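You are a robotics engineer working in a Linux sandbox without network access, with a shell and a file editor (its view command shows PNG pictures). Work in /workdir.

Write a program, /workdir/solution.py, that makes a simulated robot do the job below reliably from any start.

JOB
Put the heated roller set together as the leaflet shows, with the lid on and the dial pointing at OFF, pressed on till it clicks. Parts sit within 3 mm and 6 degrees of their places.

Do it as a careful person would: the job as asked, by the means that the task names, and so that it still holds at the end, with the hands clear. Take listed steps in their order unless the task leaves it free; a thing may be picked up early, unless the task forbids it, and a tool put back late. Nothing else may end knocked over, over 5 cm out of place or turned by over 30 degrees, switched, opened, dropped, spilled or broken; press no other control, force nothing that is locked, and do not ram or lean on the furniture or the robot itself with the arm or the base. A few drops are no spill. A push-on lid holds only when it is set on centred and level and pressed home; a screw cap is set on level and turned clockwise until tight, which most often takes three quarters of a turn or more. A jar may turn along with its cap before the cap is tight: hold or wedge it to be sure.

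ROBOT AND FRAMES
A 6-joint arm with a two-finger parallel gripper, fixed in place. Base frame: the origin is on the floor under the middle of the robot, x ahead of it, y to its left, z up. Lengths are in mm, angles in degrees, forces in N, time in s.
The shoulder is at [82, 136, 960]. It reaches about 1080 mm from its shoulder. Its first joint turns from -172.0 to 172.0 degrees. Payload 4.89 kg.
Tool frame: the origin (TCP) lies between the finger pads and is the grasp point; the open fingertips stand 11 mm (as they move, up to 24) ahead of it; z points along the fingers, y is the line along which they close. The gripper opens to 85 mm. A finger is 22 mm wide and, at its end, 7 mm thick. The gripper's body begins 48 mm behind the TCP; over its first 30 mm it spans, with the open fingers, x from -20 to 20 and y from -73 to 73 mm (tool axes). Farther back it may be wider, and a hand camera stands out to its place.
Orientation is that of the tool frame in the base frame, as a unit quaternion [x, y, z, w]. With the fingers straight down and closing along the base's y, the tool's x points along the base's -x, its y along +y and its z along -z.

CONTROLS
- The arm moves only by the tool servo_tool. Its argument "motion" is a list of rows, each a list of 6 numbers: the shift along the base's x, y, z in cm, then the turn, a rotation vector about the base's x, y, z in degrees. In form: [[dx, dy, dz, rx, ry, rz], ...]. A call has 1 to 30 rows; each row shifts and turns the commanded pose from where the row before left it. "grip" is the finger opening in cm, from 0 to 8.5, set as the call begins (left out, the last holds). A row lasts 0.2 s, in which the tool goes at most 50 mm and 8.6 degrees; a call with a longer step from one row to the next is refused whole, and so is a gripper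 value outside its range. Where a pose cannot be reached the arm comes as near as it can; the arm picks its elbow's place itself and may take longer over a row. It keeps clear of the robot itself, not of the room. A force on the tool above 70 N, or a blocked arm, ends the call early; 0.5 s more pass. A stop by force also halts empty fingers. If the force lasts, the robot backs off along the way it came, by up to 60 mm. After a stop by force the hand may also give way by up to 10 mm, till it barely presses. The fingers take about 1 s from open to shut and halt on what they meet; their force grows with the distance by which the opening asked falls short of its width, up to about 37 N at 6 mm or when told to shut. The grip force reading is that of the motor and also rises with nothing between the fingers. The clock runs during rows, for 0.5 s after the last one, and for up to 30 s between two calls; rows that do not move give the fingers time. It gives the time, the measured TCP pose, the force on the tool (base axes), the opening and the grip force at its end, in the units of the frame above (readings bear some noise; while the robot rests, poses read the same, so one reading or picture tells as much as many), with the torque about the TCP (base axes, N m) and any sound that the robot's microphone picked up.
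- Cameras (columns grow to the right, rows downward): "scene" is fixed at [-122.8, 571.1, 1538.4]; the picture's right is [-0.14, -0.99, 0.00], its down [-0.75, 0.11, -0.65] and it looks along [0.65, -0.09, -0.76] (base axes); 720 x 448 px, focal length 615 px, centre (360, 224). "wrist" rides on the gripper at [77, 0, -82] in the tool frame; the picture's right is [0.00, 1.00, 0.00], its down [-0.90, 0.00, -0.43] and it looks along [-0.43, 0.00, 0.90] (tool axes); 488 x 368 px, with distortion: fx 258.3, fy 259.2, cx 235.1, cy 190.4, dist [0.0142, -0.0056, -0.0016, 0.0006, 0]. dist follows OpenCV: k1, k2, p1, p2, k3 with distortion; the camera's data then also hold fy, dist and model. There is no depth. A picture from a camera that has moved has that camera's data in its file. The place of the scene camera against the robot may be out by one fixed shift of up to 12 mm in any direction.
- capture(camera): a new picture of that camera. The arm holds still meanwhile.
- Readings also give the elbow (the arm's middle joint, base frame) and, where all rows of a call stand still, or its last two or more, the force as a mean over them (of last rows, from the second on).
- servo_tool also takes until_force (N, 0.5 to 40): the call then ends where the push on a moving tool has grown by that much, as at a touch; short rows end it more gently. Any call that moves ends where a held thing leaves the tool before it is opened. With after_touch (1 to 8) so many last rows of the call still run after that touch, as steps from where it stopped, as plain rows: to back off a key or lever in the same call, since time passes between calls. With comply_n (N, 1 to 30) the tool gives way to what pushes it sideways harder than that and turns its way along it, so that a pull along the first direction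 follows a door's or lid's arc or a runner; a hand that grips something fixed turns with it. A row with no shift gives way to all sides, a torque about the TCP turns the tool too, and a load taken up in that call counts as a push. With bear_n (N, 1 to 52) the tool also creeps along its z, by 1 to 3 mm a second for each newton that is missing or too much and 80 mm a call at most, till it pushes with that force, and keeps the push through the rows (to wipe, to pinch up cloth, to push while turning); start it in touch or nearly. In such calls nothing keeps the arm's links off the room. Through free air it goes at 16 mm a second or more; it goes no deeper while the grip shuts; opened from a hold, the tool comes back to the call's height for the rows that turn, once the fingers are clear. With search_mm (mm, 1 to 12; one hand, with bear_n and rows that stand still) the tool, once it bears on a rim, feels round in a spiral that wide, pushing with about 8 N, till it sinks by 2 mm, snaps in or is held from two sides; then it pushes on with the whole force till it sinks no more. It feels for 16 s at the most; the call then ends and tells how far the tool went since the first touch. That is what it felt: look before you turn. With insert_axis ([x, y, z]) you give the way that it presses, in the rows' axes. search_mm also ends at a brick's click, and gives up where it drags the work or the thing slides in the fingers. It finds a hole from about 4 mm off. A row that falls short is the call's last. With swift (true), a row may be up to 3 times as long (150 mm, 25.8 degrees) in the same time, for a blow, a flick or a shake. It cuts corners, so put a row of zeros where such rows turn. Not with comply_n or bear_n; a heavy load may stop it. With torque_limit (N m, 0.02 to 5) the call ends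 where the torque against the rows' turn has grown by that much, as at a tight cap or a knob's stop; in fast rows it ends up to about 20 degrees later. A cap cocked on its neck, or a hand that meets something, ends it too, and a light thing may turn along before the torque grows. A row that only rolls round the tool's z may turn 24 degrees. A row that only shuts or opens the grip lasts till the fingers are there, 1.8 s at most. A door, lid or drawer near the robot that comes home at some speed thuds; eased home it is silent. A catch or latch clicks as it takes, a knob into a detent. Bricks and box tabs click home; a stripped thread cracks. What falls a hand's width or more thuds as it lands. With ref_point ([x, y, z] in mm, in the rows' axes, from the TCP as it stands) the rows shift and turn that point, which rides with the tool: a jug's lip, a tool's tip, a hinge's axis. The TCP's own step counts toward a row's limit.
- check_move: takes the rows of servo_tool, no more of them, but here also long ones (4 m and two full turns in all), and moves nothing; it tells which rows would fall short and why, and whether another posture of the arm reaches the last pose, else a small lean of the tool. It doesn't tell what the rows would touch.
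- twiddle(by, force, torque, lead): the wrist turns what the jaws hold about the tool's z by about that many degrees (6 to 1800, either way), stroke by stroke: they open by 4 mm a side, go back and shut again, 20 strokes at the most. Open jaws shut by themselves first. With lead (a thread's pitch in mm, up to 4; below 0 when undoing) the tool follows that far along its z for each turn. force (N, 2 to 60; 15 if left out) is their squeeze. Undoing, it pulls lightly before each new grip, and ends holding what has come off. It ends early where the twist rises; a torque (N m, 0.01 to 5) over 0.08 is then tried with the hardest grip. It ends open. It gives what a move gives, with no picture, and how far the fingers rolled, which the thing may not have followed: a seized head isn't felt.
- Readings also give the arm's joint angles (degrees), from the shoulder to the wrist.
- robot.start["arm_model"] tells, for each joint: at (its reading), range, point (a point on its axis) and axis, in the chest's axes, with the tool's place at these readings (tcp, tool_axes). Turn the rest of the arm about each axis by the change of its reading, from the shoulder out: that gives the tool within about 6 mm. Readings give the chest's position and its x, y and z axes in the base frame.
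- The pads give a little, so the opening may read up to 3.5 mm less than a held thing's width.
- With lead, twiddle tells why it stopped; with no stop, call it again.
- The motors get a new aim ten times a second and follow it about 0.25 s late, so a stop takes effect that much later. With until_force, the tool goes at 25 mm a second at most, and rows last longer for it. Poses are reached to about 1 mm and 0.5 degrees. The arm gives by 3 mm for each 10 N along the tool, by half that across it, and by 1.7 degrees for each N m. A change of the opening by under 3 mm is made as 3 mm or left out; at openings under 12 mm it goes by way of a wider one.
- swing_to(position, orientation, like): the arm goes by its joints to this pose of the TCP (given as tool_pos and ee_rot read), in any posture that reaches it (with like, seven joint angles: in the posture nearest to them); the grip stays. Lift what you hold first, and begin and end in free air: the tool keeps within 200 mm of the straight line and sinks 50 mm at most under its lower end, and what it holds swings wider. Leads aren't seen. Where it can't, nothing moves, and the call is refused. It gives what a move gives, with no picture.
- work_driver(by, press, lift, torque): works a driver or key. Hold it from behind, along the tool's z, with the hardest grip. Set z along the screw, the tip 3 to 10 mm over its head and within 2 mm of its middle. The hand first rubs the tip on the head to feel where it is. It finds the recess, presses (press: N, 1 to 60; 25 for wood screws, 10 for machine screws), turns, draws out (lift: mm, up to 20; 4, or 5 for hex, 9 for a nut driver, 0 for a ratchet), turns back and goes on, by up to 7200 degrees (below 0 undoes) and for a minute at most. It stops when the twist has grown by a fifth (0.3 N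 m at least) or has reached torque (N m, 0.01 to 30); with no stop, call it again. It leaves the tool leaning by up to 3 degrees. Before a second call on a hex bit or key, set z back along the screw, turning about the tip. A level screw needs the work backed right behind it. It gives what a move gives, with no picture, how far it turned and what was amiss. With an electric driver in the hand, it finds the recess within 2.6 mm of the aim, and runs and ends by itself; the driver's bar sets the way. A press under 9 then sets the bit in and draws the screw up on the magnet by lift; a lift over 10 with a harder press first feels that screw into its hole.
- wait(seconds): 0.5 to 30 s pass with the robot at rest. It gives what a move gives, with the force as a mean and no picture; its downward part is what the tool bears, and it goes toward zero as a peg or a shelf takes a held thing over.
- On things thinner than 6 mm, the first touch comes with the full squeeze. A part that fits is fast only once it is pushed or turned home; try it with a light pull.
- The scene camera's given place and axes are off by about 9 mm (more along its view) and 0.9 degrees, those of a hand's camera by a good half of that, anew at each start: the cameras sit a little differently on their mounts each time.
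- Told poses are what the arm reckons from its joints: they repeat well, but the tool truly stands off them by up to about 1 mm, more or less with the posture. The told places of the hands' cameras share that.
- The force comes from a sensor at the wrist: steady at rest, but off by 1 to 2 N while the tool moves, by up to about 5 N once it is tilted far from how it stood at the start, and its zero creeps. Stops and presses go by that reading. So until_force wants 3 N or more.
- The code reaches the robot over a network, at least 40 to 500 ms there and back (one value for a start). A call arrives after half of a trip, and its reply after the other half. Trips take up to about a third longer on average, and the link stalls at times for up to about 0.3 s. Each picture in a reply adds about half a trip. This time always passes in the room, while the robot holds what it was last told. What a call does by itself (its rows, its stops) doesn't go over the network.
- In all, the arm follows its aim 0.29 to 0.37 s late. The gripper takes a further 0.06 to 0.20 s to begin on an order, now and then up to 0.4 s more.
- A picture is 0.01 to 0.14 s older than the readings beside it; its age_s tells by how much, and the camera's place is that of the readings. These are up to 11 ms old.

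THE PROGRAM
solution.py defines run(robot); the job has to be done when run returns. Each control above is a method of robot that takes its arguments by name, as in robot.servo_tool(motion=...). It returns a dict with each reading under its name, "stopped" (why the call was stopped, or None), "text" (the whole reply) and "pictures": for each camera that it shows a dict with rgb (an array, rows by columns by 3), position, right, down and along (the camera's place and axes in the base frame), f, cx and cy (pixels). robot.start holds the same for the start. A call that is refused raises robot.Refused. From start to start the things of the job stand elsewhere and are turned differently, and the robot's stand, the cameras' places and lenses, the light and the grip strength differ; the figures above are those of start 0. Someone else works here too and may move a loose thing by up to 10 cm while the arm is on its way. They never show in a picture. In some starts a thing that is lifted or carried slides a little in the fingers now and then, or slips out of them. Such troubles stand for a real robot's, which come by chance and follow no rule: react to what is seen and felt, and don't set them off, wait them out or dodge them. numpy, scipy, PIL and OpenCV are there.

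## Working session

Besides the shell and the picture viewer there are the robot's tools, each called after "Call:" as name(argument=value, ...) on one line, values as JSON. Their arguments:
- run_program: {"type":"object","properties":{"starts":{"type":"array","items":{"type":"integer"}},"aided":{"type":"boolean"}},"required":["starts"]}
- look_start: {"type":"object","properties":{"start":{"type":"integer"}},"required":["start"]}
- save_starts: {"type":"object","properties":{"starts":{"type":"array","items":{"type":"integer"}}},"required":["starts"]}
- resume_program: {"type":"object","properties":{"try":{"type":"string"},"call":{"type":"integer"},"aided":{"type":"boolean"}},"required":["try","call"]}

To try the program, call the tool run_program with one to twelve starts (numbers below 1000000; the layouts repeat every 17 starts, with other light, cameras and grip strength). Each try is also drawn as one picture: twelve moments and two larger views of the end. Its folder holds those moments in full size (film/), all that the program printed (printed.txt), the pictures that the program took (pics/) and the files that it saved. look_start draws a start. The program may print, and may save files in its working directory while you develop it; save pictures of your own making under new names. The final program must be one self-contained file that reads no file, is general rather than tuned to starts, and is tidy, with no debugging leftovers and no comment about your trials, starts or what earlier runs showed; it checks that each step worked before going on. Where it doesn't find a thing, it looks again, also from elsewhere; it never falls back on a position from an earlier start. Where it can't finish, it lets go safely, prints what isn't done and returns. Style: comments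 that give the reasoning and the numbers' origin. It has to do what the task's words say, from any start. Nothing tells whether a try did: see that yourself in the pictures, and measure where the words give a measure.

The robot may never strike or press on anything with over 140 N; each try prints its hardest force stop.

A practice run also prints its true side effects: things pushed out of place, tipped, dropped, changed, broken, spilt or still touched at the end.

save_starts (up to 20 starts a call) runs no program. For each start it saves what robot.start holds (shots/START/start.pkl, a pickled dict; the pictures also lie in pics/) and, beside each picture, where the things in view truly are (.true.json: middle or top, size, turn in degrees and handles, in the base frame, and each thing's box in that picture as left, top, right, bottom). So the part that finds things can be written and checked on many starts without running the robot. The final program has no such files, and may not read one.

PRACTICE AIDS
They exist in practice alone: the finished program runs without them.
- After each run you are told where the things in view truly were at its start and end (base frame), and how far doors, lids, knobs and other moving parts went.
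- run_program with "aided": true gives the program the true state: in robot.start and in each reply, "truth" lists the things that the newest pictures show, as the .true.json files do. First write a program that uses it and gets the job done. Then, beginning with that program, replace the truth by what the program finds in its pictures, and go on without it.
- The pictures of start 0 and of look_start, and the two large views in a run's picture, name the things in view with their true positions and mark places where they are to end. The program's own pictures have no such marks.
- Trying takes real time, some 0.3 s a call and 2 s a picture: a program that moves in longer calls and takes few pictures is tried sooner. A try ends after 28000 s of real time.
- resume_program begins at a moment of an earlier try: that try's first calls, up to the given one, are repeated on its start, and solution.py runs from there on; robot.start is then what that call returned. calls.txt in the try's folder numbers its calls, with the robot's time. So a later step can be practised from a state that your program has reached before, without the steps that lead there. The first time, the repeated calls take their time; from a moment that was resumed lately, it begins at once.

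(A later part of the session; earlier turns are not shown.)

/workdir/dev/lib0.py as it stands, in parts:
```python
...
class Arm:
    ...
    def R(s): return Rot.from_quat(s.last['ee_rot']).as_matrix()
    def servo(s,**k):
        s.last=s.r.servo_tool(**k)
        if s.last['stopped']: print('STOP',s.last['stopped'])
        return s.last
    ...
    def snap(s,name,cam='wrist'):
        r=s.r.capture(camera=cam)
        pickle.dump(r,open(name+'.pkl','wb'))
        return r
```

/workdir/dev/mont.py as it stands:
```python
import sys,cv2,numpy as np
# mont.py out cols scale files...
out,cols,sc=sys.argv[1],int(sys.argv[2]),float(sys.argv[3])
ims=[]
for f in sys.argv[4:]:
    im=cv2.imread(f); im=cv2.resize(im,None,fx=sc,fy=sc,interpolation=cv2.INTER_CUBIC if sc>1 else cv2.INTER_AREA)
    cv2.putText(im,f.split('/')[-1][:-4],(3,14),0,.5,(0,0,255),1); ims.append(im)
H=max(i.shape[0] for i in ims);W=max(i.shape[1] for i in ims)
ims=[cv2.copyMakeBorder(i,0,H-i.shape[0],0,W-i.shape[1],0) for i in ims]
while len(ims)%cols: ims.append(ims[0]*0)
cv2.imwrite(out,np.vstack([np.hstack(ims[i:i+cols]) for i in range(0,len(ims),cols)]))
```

Call:
run_program(starts=[0])

```text
start 0: the program ran to its end; ended at 45 s after 51 calls; force stops 0; side effects: none; picture: runs/005_start0/film.png
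truly, at the start (base frame, mm): heated roller base middle [547.0, 577.0, 783.0], turned 40.0 degrees; grey heat guard middle [434.0, 765.0, 754.0], turned -43.0 degrees; large heated roller middle [455.0, 409.0, 768.0], turned -180.0 degrees; large roller clamp middle [408.0, 477.0, 758.0], turned -14.0 degrees; medium heated roller middle [289.0, 722.0, 768.0], turned 50.0 degrees; medium roller clamp middle [291.0, 534.0, 758.0], turned -128.0 degrees; large heated roller middle [369.0, 535.0, 768.0], turned -39.0 degrees; large roller clamp middle [406.0, 361.0, 758.0], turned 105.0 degrees; small heated roller middle [501.0, 342.0, 768.0], turned -18.0 degrees; small roller clamp middle [408.0, 663.0, 758.0], turned -106.0 degrees; small heated roller middle [261.0, 646.0, 768.0], turned -78.0 degrees; small roller clamp middle [282.0, 471.0, 758.0], turned 36.0 degrees; clear roller lid middle [712.0, 455.0, 785.0], turned 126.0 degrees; purple heat dial middle [635.0, 285.0, 748.0], turned -99.0 degrees; folded pink t-shirt middle [785.0, 213.0, 770.0], turned -44.0 degrees; folded teal t-shirt middle [776.0, 209.0, 750.0], turned -46.0 degrees
truly, at the end (base frame, mm): heated roller base middle [547.0, 577.0, 783.0], turned 40.0 degrees; grey heat guard middle [434.0, 765.0, 754.0], turned -43.0 degrees; large heated roller middle [455.0, 409.0, 768.0], turned -180.0 degrees; large roller clamp middle [408.0, 477.0, 758.0], turned -14.0 degrees; medium heated roller middle [289.0, 722.0, 768.0], turned 50.0 degrees; medium roller clamp middle [291.0, 534.0, 758.0], turned -128.0 degrees; large heated roller middle [369.0, 535.0, 768.0], turned -39.0 degrees; large roller clamp middle [406.0, 361.0, 758.0], turned 105.0 degrees; small heated roller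 middle [501.0, 342.0, 768.0], turned -18.0 degrees; small roller clamp middle [408.0, 663.0, 758.0], turned -106.0 degrees; small heated roller middle [261.0, 646.0, 768.0], turned -78.0 degrees; small roller clamp middle [282.0, 471.0, 758.0], turned 36.0 degrees; clear roller lid middle [712.0, 455.0, 785.0], turned 126.0 degrees; purple heat dial middle [635.0, 285.0, 748.0], turned -99.0 degrees; leaflet middle [663.0, 814.0, 873.0], turned -51.0 degrees; folded pink t-shirt middle [785.0, 213.0, 770.0], turned -44.0 degrees
[-0.3, 0.1, 1.0]
x+.3 12.6 [ 0.1 -0.3  0. ] [ 0.18  0.19 -0.12] [0.2, -0.1, 0.9]
x+.3 13.5 [ 1.2 -0.5  0.1] [ 0.18  0.19 -0.12] [-0.1, 0.3, 0.7]
x+.3 14.3 [ 1.2 -0.5  0. ] [ 0.18  0.19 -0.12] [-0.3, 0.5, 0.5]
x+.3 15.2 [ 1.2 -0.5  0. ] [ 0.18  0.19 -0.12] [-0.2, 0.4, 0.5]
x-.3 16.1 [ 1.2 -0.5  0. ] [ 0.18  0.19 -0.12] [-0.4, 0.4, 0.2]
x-.3 17.0 [ 1.2 -0.5  0. ] [ 0.18  0.19 -0.12] [-0.1, 0.5, 0.6]
x-.3 17.9 [ 1.1 -0.5  0. ] [ 0.18  0.19 -0.12] [-0.4, 0.3, 0.7]
x-.3 18.8 [-0.1 -0.4  0. ] [ 0.18  0.19 -0.12] [-0.3, 0.1, 0.3]
x-.3 19.7 [ 0.  -0.4  0. ] [ 0.18  0.19 -0.12] [-0.2, 0.1, 0.4]
y+1 20.6 [0.2 0.6 0.2] [ 0.18  0.19 -0.12] [-0.3, 0.5, 0.0]
y+1 21.5 [0.5 1.6 0. ] [ 0.18  0.19 -0.12] [-0.6, 0.7, 0.0]
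y+1 22.4 [-0.3  2.6  0.1] [ 0.18  0.19 -0.12] [-0.4, -0.1, 0.3]
z-10 23.3 [ -0.4   2.8 -10.4] [ 0.18  0.19 -0.12] [-0.6, 1.0, 0.5]
z-10 24.2 [ -0.2   2.9 -19.8] [ 0.18  0.19 -0.12] [-0.6, 0.1, 0.0]
z-10 25.1 [ -0.5   2.9 -30.3] [ 0.18  0.19 -0.12] [0.2, 0.2, 0.5]
z+10,0,0 26.4 [ -0.4   2.9 -20.7] [ 0.18  0.19 -0.12] [0.0, 0.1, -0.1]
z+10,0,0 27.7 [ -0.3   2.7 -10. ] [ 0.18  0.19 -0.12] [-0.3, -0.1, -0.2]
z+10,0,0 29.0 [-0.5  2.6 -0.4] [ 0.18  0.19 -0.12] [0.0, 0.6, -0.5]
z-10 uf 30.1 [ -0.4   2.6 -10.1] [ 0.18  0.19 -0.12] [-0.5, -0.1, 0.6]
z-10 uf 31.2 [ -0.4   2.6 -20.5] [ 0.18  0.19 -0.12] [0.0, 0.3, 1.2]
z-10 uf 32.3 [ -0.4   2.6 -30.5] [ 0.18  0.19 -0.12] [0.2, 0.3, 0.8]
move 33.2 [ 0.  -0.2  0.1] [-0.14 -0.29  0.24] [-0.5, 0.3, -0.6]
grip 6 60.5 0.0 34.5 [0.1 0.  0.4] [-0.03 -0.25  0.24] [-1.0, 0.2, -0.5]
grip 4 40.3 0.0 35.9 [0.1 0.  0.4] [-0.03 -0.25  0.24] [-0.7, 0.1, -0.6]
grip 3.4 34.4 0.0 37.1 [0.1 0.  0.4] [-0.03 -0.25  0.24] [-0.9, 0.1, -0.7]
grip 3 30.4 0.0 38.3 [0.1 0.  0.4] [-0.03 -0.25  0.24] [-0.8, 0.3, -0.5]
grip 2.4 24.5 0.0 39.5 [0.1 0.  0.4] [-0.03 -0.25  0.24] [-1.0, -0.1, -0.5]
grip 2 20.5 0.0 40.9 [0.1 0.  0.4] [-0.03 -0.25  0.24] [-0.7, 0.5, -0.9]
grip 1.2 12.4 0.1 42.1 [0.1 0.  0.4] [-0.03 -0.25  0.24] [-0.7, 0.5, -0.7]
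grip 0.6 6.8 0.2 43.3 [0.1 0.  0.3] [-0.03 -0.25  0.24] [-0.5, 0.3, -0.5]
grip 0 0.0 29.4 44.5 [0.1 0.  0.4] [-0.03 -0.25  0.24] [-0.6, 0.4, -0.9]
{'stopped': None, 'text': 'would fall short: row 2, 3 (row 2: joint 6 at its end (1 is at the shoulder); short by 1.0 mm and 8.0 degrees; no clear posture reaches the last pose from here)', 'would fall short': 'row 2, 3 (row 2: joint 6 at its end (1 is at the shoulder); short by 1.0 mm and 8.0 degrees; no clear posture reaches the last pose from here)', 'pictures': {}}
```

```bash
cd /workdir; R=$(ls -d runs/* | tail -1); cat $R/printed.txt;  F=($(ls $R/pics/*wrist.png)); python3 dev/mont.py /tmp/m.png 3 1 ${F[@]:1:12}
```

```text
move 3.0 [-0.2 -0.2 -0.1] [ 0.14  0.29 -0.12] [-0.3, -0.4, 0.5]
wait 4.1 [ 0.2 -0.6  0.1] [ 0.18  0.19 -0.12] [-0.2, -0.3, 0.5]
wait 5.2 [ 0.2 -0.6  0. ] [ 0.18  0.19 -0.12] [-0.2, -0.3, 0.6]
zero 6.1 [ 0.2 -0.6  0. ] [ 0.18  0.19 -0.12] [-0.4, -0.4, 0.5]
zero 7.0 [ 0.2 -0.6  0. ] [ 0.18  0.19 -0.12] [-0.4, -0.3, 0.6]
corr 7.9 [ 0.6  0.3 -0.6] [-0.28 -0.23 -0.12] [0.5, -0.7, 1.1]
corr 8.8 [-0.7 -0.4  0.3] [0.28 0.23 0.35] [-0.6, 0.2, 0.4]
corr 9.7 [0.4 0.6 0.2] [-0.28 -0.23 -0.12] [-0.4, 0.6, 0.5]
corr 10.6 [ 0.2 -0.4  0.1] [ 0.28  0.23 -0.12] [-0.1, 0.1, 0.7]
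x+.3 11.5 [ 0.1 -0.3  0. ] [ 0.18  0.19 -0.12] [-0.3, 0.1, 1.0]
x+.3 12.6 [ 0.1 -0.3  0. ] [ 0.18  0.19 -0.12] [0.2, -0.1, 0.9]
x+.3 13.5 [ 1.2 -0.5  0.1] [ 0.18  0.19 -0.12] [-0.1, 0.3, 0.7]
x+.3 14.3 [ 1.2 -0.5  0. ] [ 0.18  0.19 -0.12] [-0.3, 0.5, 0.5]
x+.3 15.2 [ 1.2 -0.5  0. ] [ 0.18  0.19 -0.12] [-0.2, 0.4, 0.5]
x-.3 16.1 [ 1.2 -0.5  0. ] [ 0.18  0.19 -0.12] [-0.4, 0.4, 0.2]
x-.3 17.0 [ 1.2 -0.5  0. ] [ 0.18  0.19 -0.12] [-0.1, 0.5, 0.6]
x-.3 17.9 [ 1.1 -0.5  0. ] [ 0.18  0.19 -0.12] [-0.4, 0.3, 0.7]
x-.3 18.8 [-0.1 -0.4  0. ] [ 0.18  0.19 -0.12] [-0.3, 0.1, 0.3]
x-.3 19.7 [ 0.  -0.4  0. ] [ 0.18  0.19 -0.12] [-0.2, 0.1, 0.4]
y+1 20.6 [0.2 0.6 0.2] [ 0.18  0.19 -0.12] [-0.3, 0.5, 0.0]
y+1 21.5 [0.5 1.6 0. ] [ 0.18  0.19 -0.12] [-0.6, 0.7, 0.0]
y+1 22.4 [-0.3  2.6  0.1] [ 0.18  0.19 -0.12] [-0.4, -0.1, 0.3]
z-10 23.3 [ -0.4   2.8 -10.4] [ 0.18  0.19 -0.12] [-0.6, 1.0, 0.5]
z-10 24.2 [ -0.2   2.9 -19.8] [ 0.18  0.19 -0.12] [-0.6, 0.1, 0.0]
z-10 25.1 [ -0.5   2.9 -30.3] [ 0.18  0.19 -0.12] [0.2, 0.2, 0.5]
z+10,0,0 26.4 [ -0.4   2.9 -20.7] [ 0.18  0.19 -0.12] [0.0, 0.1, -0.1]
z+10,0,0 27.7 [ -0.3   2.7 -10. ] [ 0.18  0.19 -0.12] [-0.3, -0.1, -0.2]
z+10,0,0 29.0 [-0.5  2.6 -0.4] [ 0.18  0.19 -0.12] [0.0, 0.6, -0.5]
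z-10 uf 30.1 [ -0.4   2.6 -10.1] [ 0.18  0.19 -0.12] [-0.5, -0.1, 0.6]
z-10 uf 31.2 [ -0.4   2.6 -20.5] [ 0.18  0.19 -0.12] [0.0, 0.3, 1.2]
z-10 uf 32.3 [ -0.4   2.6 -30.5] [ 0.18  0.19 -0.12] [0.2, 0.3, 0.8]
move 33.2 [ 0.  -0.2  0.1] [-0.14 -0.29  0.24] [-0.5, 0.3, -0.6]
grip 6 60.5 0.0 34.5 [0.1 0.  0.4] [-0.03 -0.25  0.24] [-1.0, 0.2, -0.5]
grip 4 40.3 0.0 35.9 [0.1 0.  0.4] [-0.03 -0.25  0.24] [-0.7, 0.1, -0.6]
grip 3.4 34.4 0.0 37.1 [0.1 0.  0.4] [-0.03 -0.25  0.24] [-0.9, 0.1, -0.7]
grip 3 30.4 0.0 38.3 [0.1 0.  0.4] [-0.03 -0.25  0.24] [-0.8, 0.3, -0.5]
grip 2.4 24.5 0.0 39.5 [0.1 0.  0.4] [-0.03 -0.25  0.24] [-1.0, -0.1, -0.5]
grip 2 20.5 0.0 40.9 [0.1 0.  0.4] [-0.03 -0.25  0.24] [-0.7, 0.5, -0.9]
grip 1.2 12.4 0.1 42.1 [0.1 0.  0.4] [-0.03 -0.25  0.24] [-0.7, 0.5, -0.7]
grip 0.6 6.8 0.2 43.3 [0.1 0.  0.3] [-0.03 -0.25  0.24] [-0.5, 0.3, -0.5]
grip 0 0.0 29.4 44.5 [0.1 0.  0.4] [-0.03 -0.25  0.24] [-0.6, 0.4, -0.9]
{'stopped': None, 'text': 'would fall short: row 2, 3 (row 2: joint 6 at its end (1 is at the shoulder); short by 1.0 mm and 8.0 degrees; no clear posture reaches the last pose from here)', 'would fall short': 'row 2, 3 (row 2: joint 6 at its end (1 is at the shoulder); short by 1.0 mm and 8.0 degrees; no clear posture reaches the last pose from here)', 'pictures': {}}
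```

View /tmp/m.png

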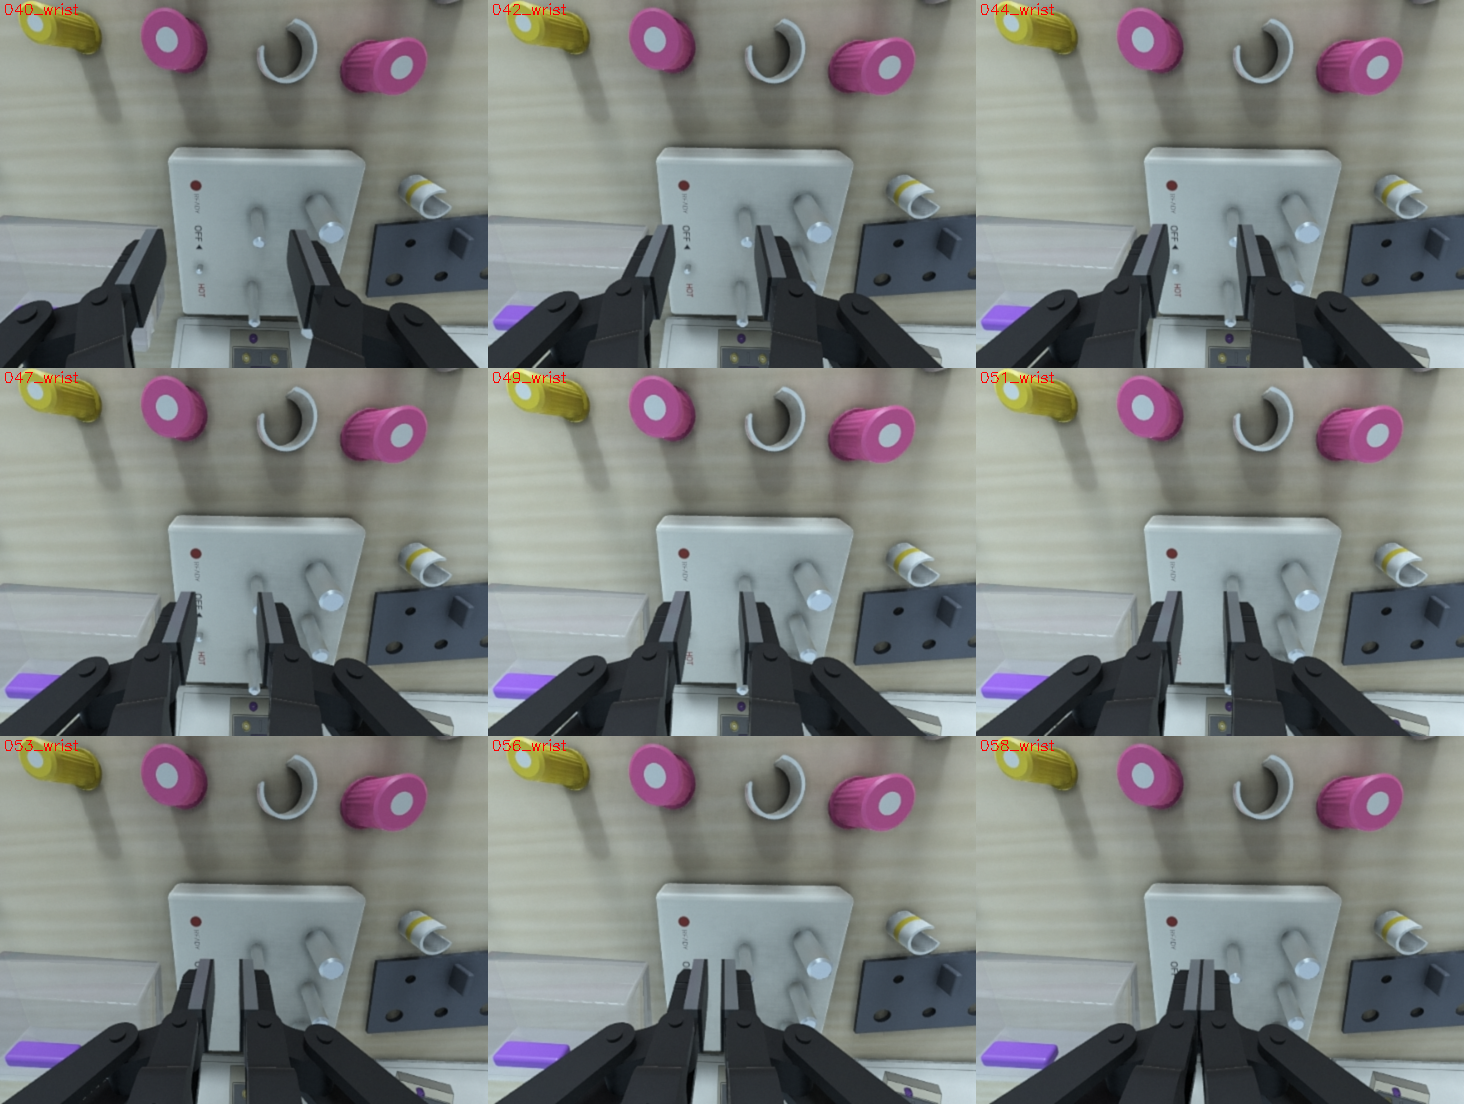

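```bash
cd /workdir; cat dev/lib0.py > solution.py; cat >> solution.py <<'E'
def wrap(a): return (a+180)%360-180
class B(Arm):
    def __init__(s,r):
        super().__init__(r); s.cp=s.p; s.cy=np.degrees(np.arctan2(s.R[1,0],s.R[0,0]))
    def go(s,p,yaw=None,step=40,**k):
        p=np.array(p,float); d=p-s.cp
        if yaw is None: dy=0
        else:
            j=s.last['joint angles']; a0=np.degrees(np.arctan2(s.cp[1],s.cp[0]));a1=np.degrees(np.arctan2(p[1],p[0]))
            dy=wrap(yaw-s.cy); j7=j[6]+(a1-a0)-dy
            dy+=j7-wrap(j7)
        n=int(max(1,np.ceil(np.linalg.norm(d)/step),np.ceil(abs(dy)/8)))
        row=[float(x) for x in [*(d/n/10),0,0,dy/n]]
        while n>0:
            m=min(n,29); n-=m
            r=s.servo(motion=[row]*m+([[0]*6] if n==0 else []),**k)
            if r['stopped']: break
        s.cp=p; s.cy+=dy
        if r['stopped']: s.cp=s.p
        return r
    def rep(s,t):
        l=s.last; print(t,l['time'],l['tool_pos'],(s.p-s.cp).round(1),'F',l['ft_force'],'T',l['wrist_torque'],'w',l['gripper_width'],l['grasp_force'],l['joint angles'][6],[x for x in l['text'].split('\n') if x.split(':')[0] not in ('time','tool_pos','ee_rot','ft_force','wrist_torque','gripper_width','grasp_force','joint angles','elbow','chest position','chest axes',"joints allow a turn about the tool's z of")])
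    def grip(s,w): return s.servo(motion=[[0]*6]*2,grip=w/10)
def rz(a,v):
    c,s=np.cos(np.radians(a)),np.sin(np.radians(a)); return np.array([c*v[0]-s*v[1],s*v[0]+c*v[1]])
def run(robot):
    A=B(robot)
    by=39.55; bp=np.array([547,577.1])
    def job(name,xy,yaw,z,w,loc,pyaw,dz,ent,force=10,sq=0):
        A.go([*A.cp[:2],930]); A.go([*xy,930],yaw,grip=(w+20)/10); A.go([*xy,z+45]); A.snap(name+'_a'); A.go([*xy,z],until_force=8); A.rep(name+' down'); A.snap(name+'_b')
        A.grip(sq); A.rep('grip'); A.snap(name+'_c')
        A.go([*xy,z+160]); A.rep('lift'); A.snap(name+'_d')
        t=bp+rz(by,loc)
        A.go([*t,z+160],pyaw); A.go([*t,z+dz+ent+8]); A.rep('above'); A.snap(name+'_e')
        A.go([*t,z+dz+ent-6],until_force=force,step=3); A.rep('enter')
        A.go([*t,z+dz-2],until_force=force,step=4); A.rep('in')
        if name=='dial':
            for i in range(6):
                A.go(A.cp-[0,0,2],until_force=30,step=2); A.rep('press')
        A.snap(name+'_f')
        A.grip(w+6); A.rep('open'); A.go(A.cp+[0,0,70]); A.rep('up'); A.snap(name+'_g')
        print([(x['name'],x['centre'],x['yaw'],x['tilt']) for x in A.last['truth'] if np.linalg.norm(np.array(x['centre'][:2])-t)<30])
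    job('guard',np.array([433.8,765])+rz(-43,[0,-26.5]),-43-90,772,6,[0,-6.7],by-90,38,48)
    job('rL1',[368.6,535],220,796,34,[-54,46.3],by-90,42,44)
    job('rM',[288.6,722],220,796,28,[0,46.3],by-90,42,44)
    job('rL2',[455,409],220,796,34,[54,46.3],by-90,42,44)
    job('cM',np.array([291,534])+rz(-128,[0,-2]),-128-90,783,33,[0,46.3],by-90,45,53)
    job('cL1',np.array([408,477])+rz(-14,[0,-2.3]),-14-90,783,39,[-54,46.3],by-90,45,53)
    job('cL2',np.array([406,361])+rz(105,[0,-2.3]),105+90,783,39,[54,46.3],by+90,45,53)
    job('rS1',[500.6,342],220,796,23,[-44,-6.7],by-90,42,44)
    job('rS2',[261,646],220,796,23,[44,-6.7],by-90,42,44)
    job('cS1',np.array([408,663])+rz(-106,[0,-1.7]),-106-90,783,29,[-44,-6.7],by-90,45,53)
    job('cS2',np.array([282,471])+rz(36,[0,-1.7]),36-90,783,29,[44,-6.7],by-90,45,53)
    job('dial',[635,285],270,768,26,[21.7,-60.6],270+99+by-180+180,38,9)
    job('lid',[712,455],126,839,12,[0,19.8],by+180,38,60)
    A.go(A.cp+[0,0,50]); A.snap('end')
E
```

```text
(no output)
```

Call:
run_program(starts=[0], aided=true)

```text
start 0: the program ran to its end; ended at 341 s after 255 calls; force stops 0; side effects: none; picture: runs/006_start0/film.png
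truly, at the start (base frame, mm): heated roller base middle [547.0, 577.0, 783.0], turned 40.0 degrees; grey heat guard middle [434.0, 765.0, 754.0], turned -43.0 degrees; large heated roller middle [455.0, 409.0, 768.0], turned -180.0 degrees; large roller clamp middle [408.0, 477.0, 758.0], turned -14.0 degrees; medium heated roller middle [289.0, 722.0, 768.0], turned 50.0 degrees; medium roller clamp middle [291.0, 534.0, 758.0], turned -128.0 degrees; large heated roller middle [369.0, 535.0, 768.0], turned -39.0 degrees; large roller clamp middle [406.0, 361.0, 758.0], turned 105.0 degrees; small heated roller middle [501.0, 342.0, 768.0], turned -18.0 degrees; small roller clamp middle [408.0, 663.0, 758.0], turned -106.0 degrees; small heated roller middle [261.0, 646.0, 768.0], turned -78.0 degrees; small roller clamp middle [282.0, 471.0, 758.0], turned 36.0 degrees; clear roller lid middle [712.0, 455.0, 785.0], turned 126.0 degrees; purple heat dial middle [635.0, 285.0, 748.0], turned -99.0 degrees; folded pink t-shirt middle [785.0, 213.0, 770.0], turned -44.0 degrees; folded teal t-shirt middle [776.0, 209.0, 750.0], turned -46.0 degrees
truly, at the end (base frame, mm): heated roller base middle [547.0, 577.0, 783.0], turned 40.0 degrees; grey heat guard middle [534.0, 592.0, 792.0], turned 40.0 degrees; large heated roller middle [541.0, 402.0, 768.0], turned -179.0 degrees; large roller clamp middle [475.0, 580.0, 806.0], turned 40.0 degrees; medium heated roller middle [518.0, 612.0, 812.0], turned 141.0 degrees; medium roller clamp middle [517.0, 614.0, 806.0], turned 36.0 degrees; large heated roller middle [476.0, 578.0, 812.0], turned 50.0 degrees; large roller clamp middle [558.0, 649.0, 802.0], turned 40.0 degrees; small heated roller middle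 [517.0, 544.0, 812.0], turned 72.0 degrees; small roller clamp middle [516.0, 545.0, 806.0], turned 39.0 degrees; small heated roller middle [586.0, 600.0, 812.0], turned 11.0 degrees; small roller clamp middle [585.0, 601.0, 806.0], turned 39.0 degrees; clear roller lid middle [535.0, 592.0, 823.0], turned -141.0 degrees; purple heat dial middle [602.0, 544.0, 788.0], turned 41.0 degrees; leaflet middle [663.0, 814.0, 873.0], turned -51.0 degrees
 far along as the tool got
in 303.4 [601.8, 545.9, 816.5] [0. 0. 0.] F [0.2, 0.1, 1.4] T [-0.03, 0.0, 0.01] w 25.7 37.1 167.0 ["stopped in row 3: the force on the tool changed by as much as was asked; the commanded pose now lies on the row's line, as far along as the tool got"]
press 304.6 [601.7, 546.0, 816.5] [-0.1  0.1  2. ] F [-0.9, -0.7, 5.0] T [-0.01, 0.0, 0.01] w 25.7 37.0 167.0 []
press 305.6 [601.7, 546.0, 816.5] [-0.1  0.1  4. ] F [-1.8, -1.5, 8.9] T [-0.01, 0.02, 0.01] w 25.7 37.5 167.0 []
press 306.8 [601.7, 546.0, 816.5] [-0.1  0.1  6. ] F [-2.8, -2.2, 13.0] T [-0.02, 0.03, 0.0] w 25.7 36.5 167.0 []
press 307.8 [601.7, 546.0, 816.5] [-0.1  0.1  8. ] F [-3.5, -2.5, 17.1] T [-0.1, 0.07, 0.0] w 25.7 36.9 167.1 []
press 308.9 [601.7, 546.0, 816.5] [-0.1  0.1 10. ] F [-4.6, -3.1, 20.9] T [-0.12, 0.08, -0.01] w 25.7 36.3 167.1 []
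press 310.0 [602.2, 546.4, 816.0] [ 0.4  0.5 11.5] F [-3.8, -2.2, 23.1] T [-0.1, 0.09, -0.01] w 25.7 37.2 167.1 []
open 312.2 [602.2, 546.5, 816.0] [ 0.4  0.6 11.5] F [-0.2, 0.2, 0.9] T [-0.01, -0.02, 0.0] w 31.6 0.0 167.1 ['mean force: [-0.06, 0.11, 0.97]']
up 313.6 [601.6, 546.3, 874.6] [-0.2  0.4  0.1] F [0.2, -0.1, -1.2] T [0.03, 0.02, 0.0] w 31.6 0.1 167.1 []
[('purple heat dial', [602.0, 544.0, 788.0], 41.0, 0)]
lid down 322.0 [711.6, 455.0, 839.0] [-0.4  0.   0. ] F [0.2, 0.1, 0.3] T [-0.02, 0.03, 0.02] w 31.6 0.0 79.8 []
grip 323.8 [711.6, 455.0, 839.2] [-0.4  0.   0.2] F [0.1, -0.2, 0.4] T [0.12, 0.11, 0.04] w 13.9 36.9 79.7 ['mean force: [0.15, 0.24, 0.36]']
lift 325.6 [711.1, 455.1, 998.8] [-0.9  0.1 -0.2] F [0.0, 0.3, -1.5] T [-0.04, 0.02, 0.0] w 13.9 36.6 79.8 []
above 330.3 [534.3, 591.6, 944.6] [-0.1 -0.8 -0.4] F [0.3, 0.1, -1.5] T [-0.02, 0.08, 0.01] w 13.9 36.8 2.2 []
enter 332.3 [534.6, 591.5, 931.0] [ 0.2 -0.9  0. ] F [0.7, 0.3, -1.8] T [-0.03, 0.13, 0.03] w 13.9 36.9 2.2 []
in 336.0 [534.6, 591.8, 877.1] [ 0.2 -0.6  2.1] F [0.7, 0.9, 2.2] T [-0.04, -0.05, -0.03] w 13.9 37.0 2.2 []
open 338.2 [534.5, 591.6, 877.2] [ 0.1 -0.8  2.2] F [-0.3, 0.9, 0.1] T [-0.14, -0.04, 0.0] w 18.3 0.1 2.2 ['mean force: [-0.42, 0.58, 0.16]']
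up 339.5 [534.5, 591.8, 945.2] [ 0.1 -0.6  0.2] F [-0.6, 0.5, -0.5] T [-0.08, -0.07, 0.01] w 18.3 0.0 2.2 []
[('heated roller base', [547.0, 577.0, 783.0], 40.0, 0), ('grey heat guard', [534.0, 592.0, 792.0], 40.0, 0), ('medium heated roller', [518.0, 612.0, 812.0], 141.0, 0), ('medium roller clamp', [517.0, 614.0, 806.0], 36.0, 0), ('clear roller lid', [535.0, 592.0, 823.0], -141.0, 0)]
```

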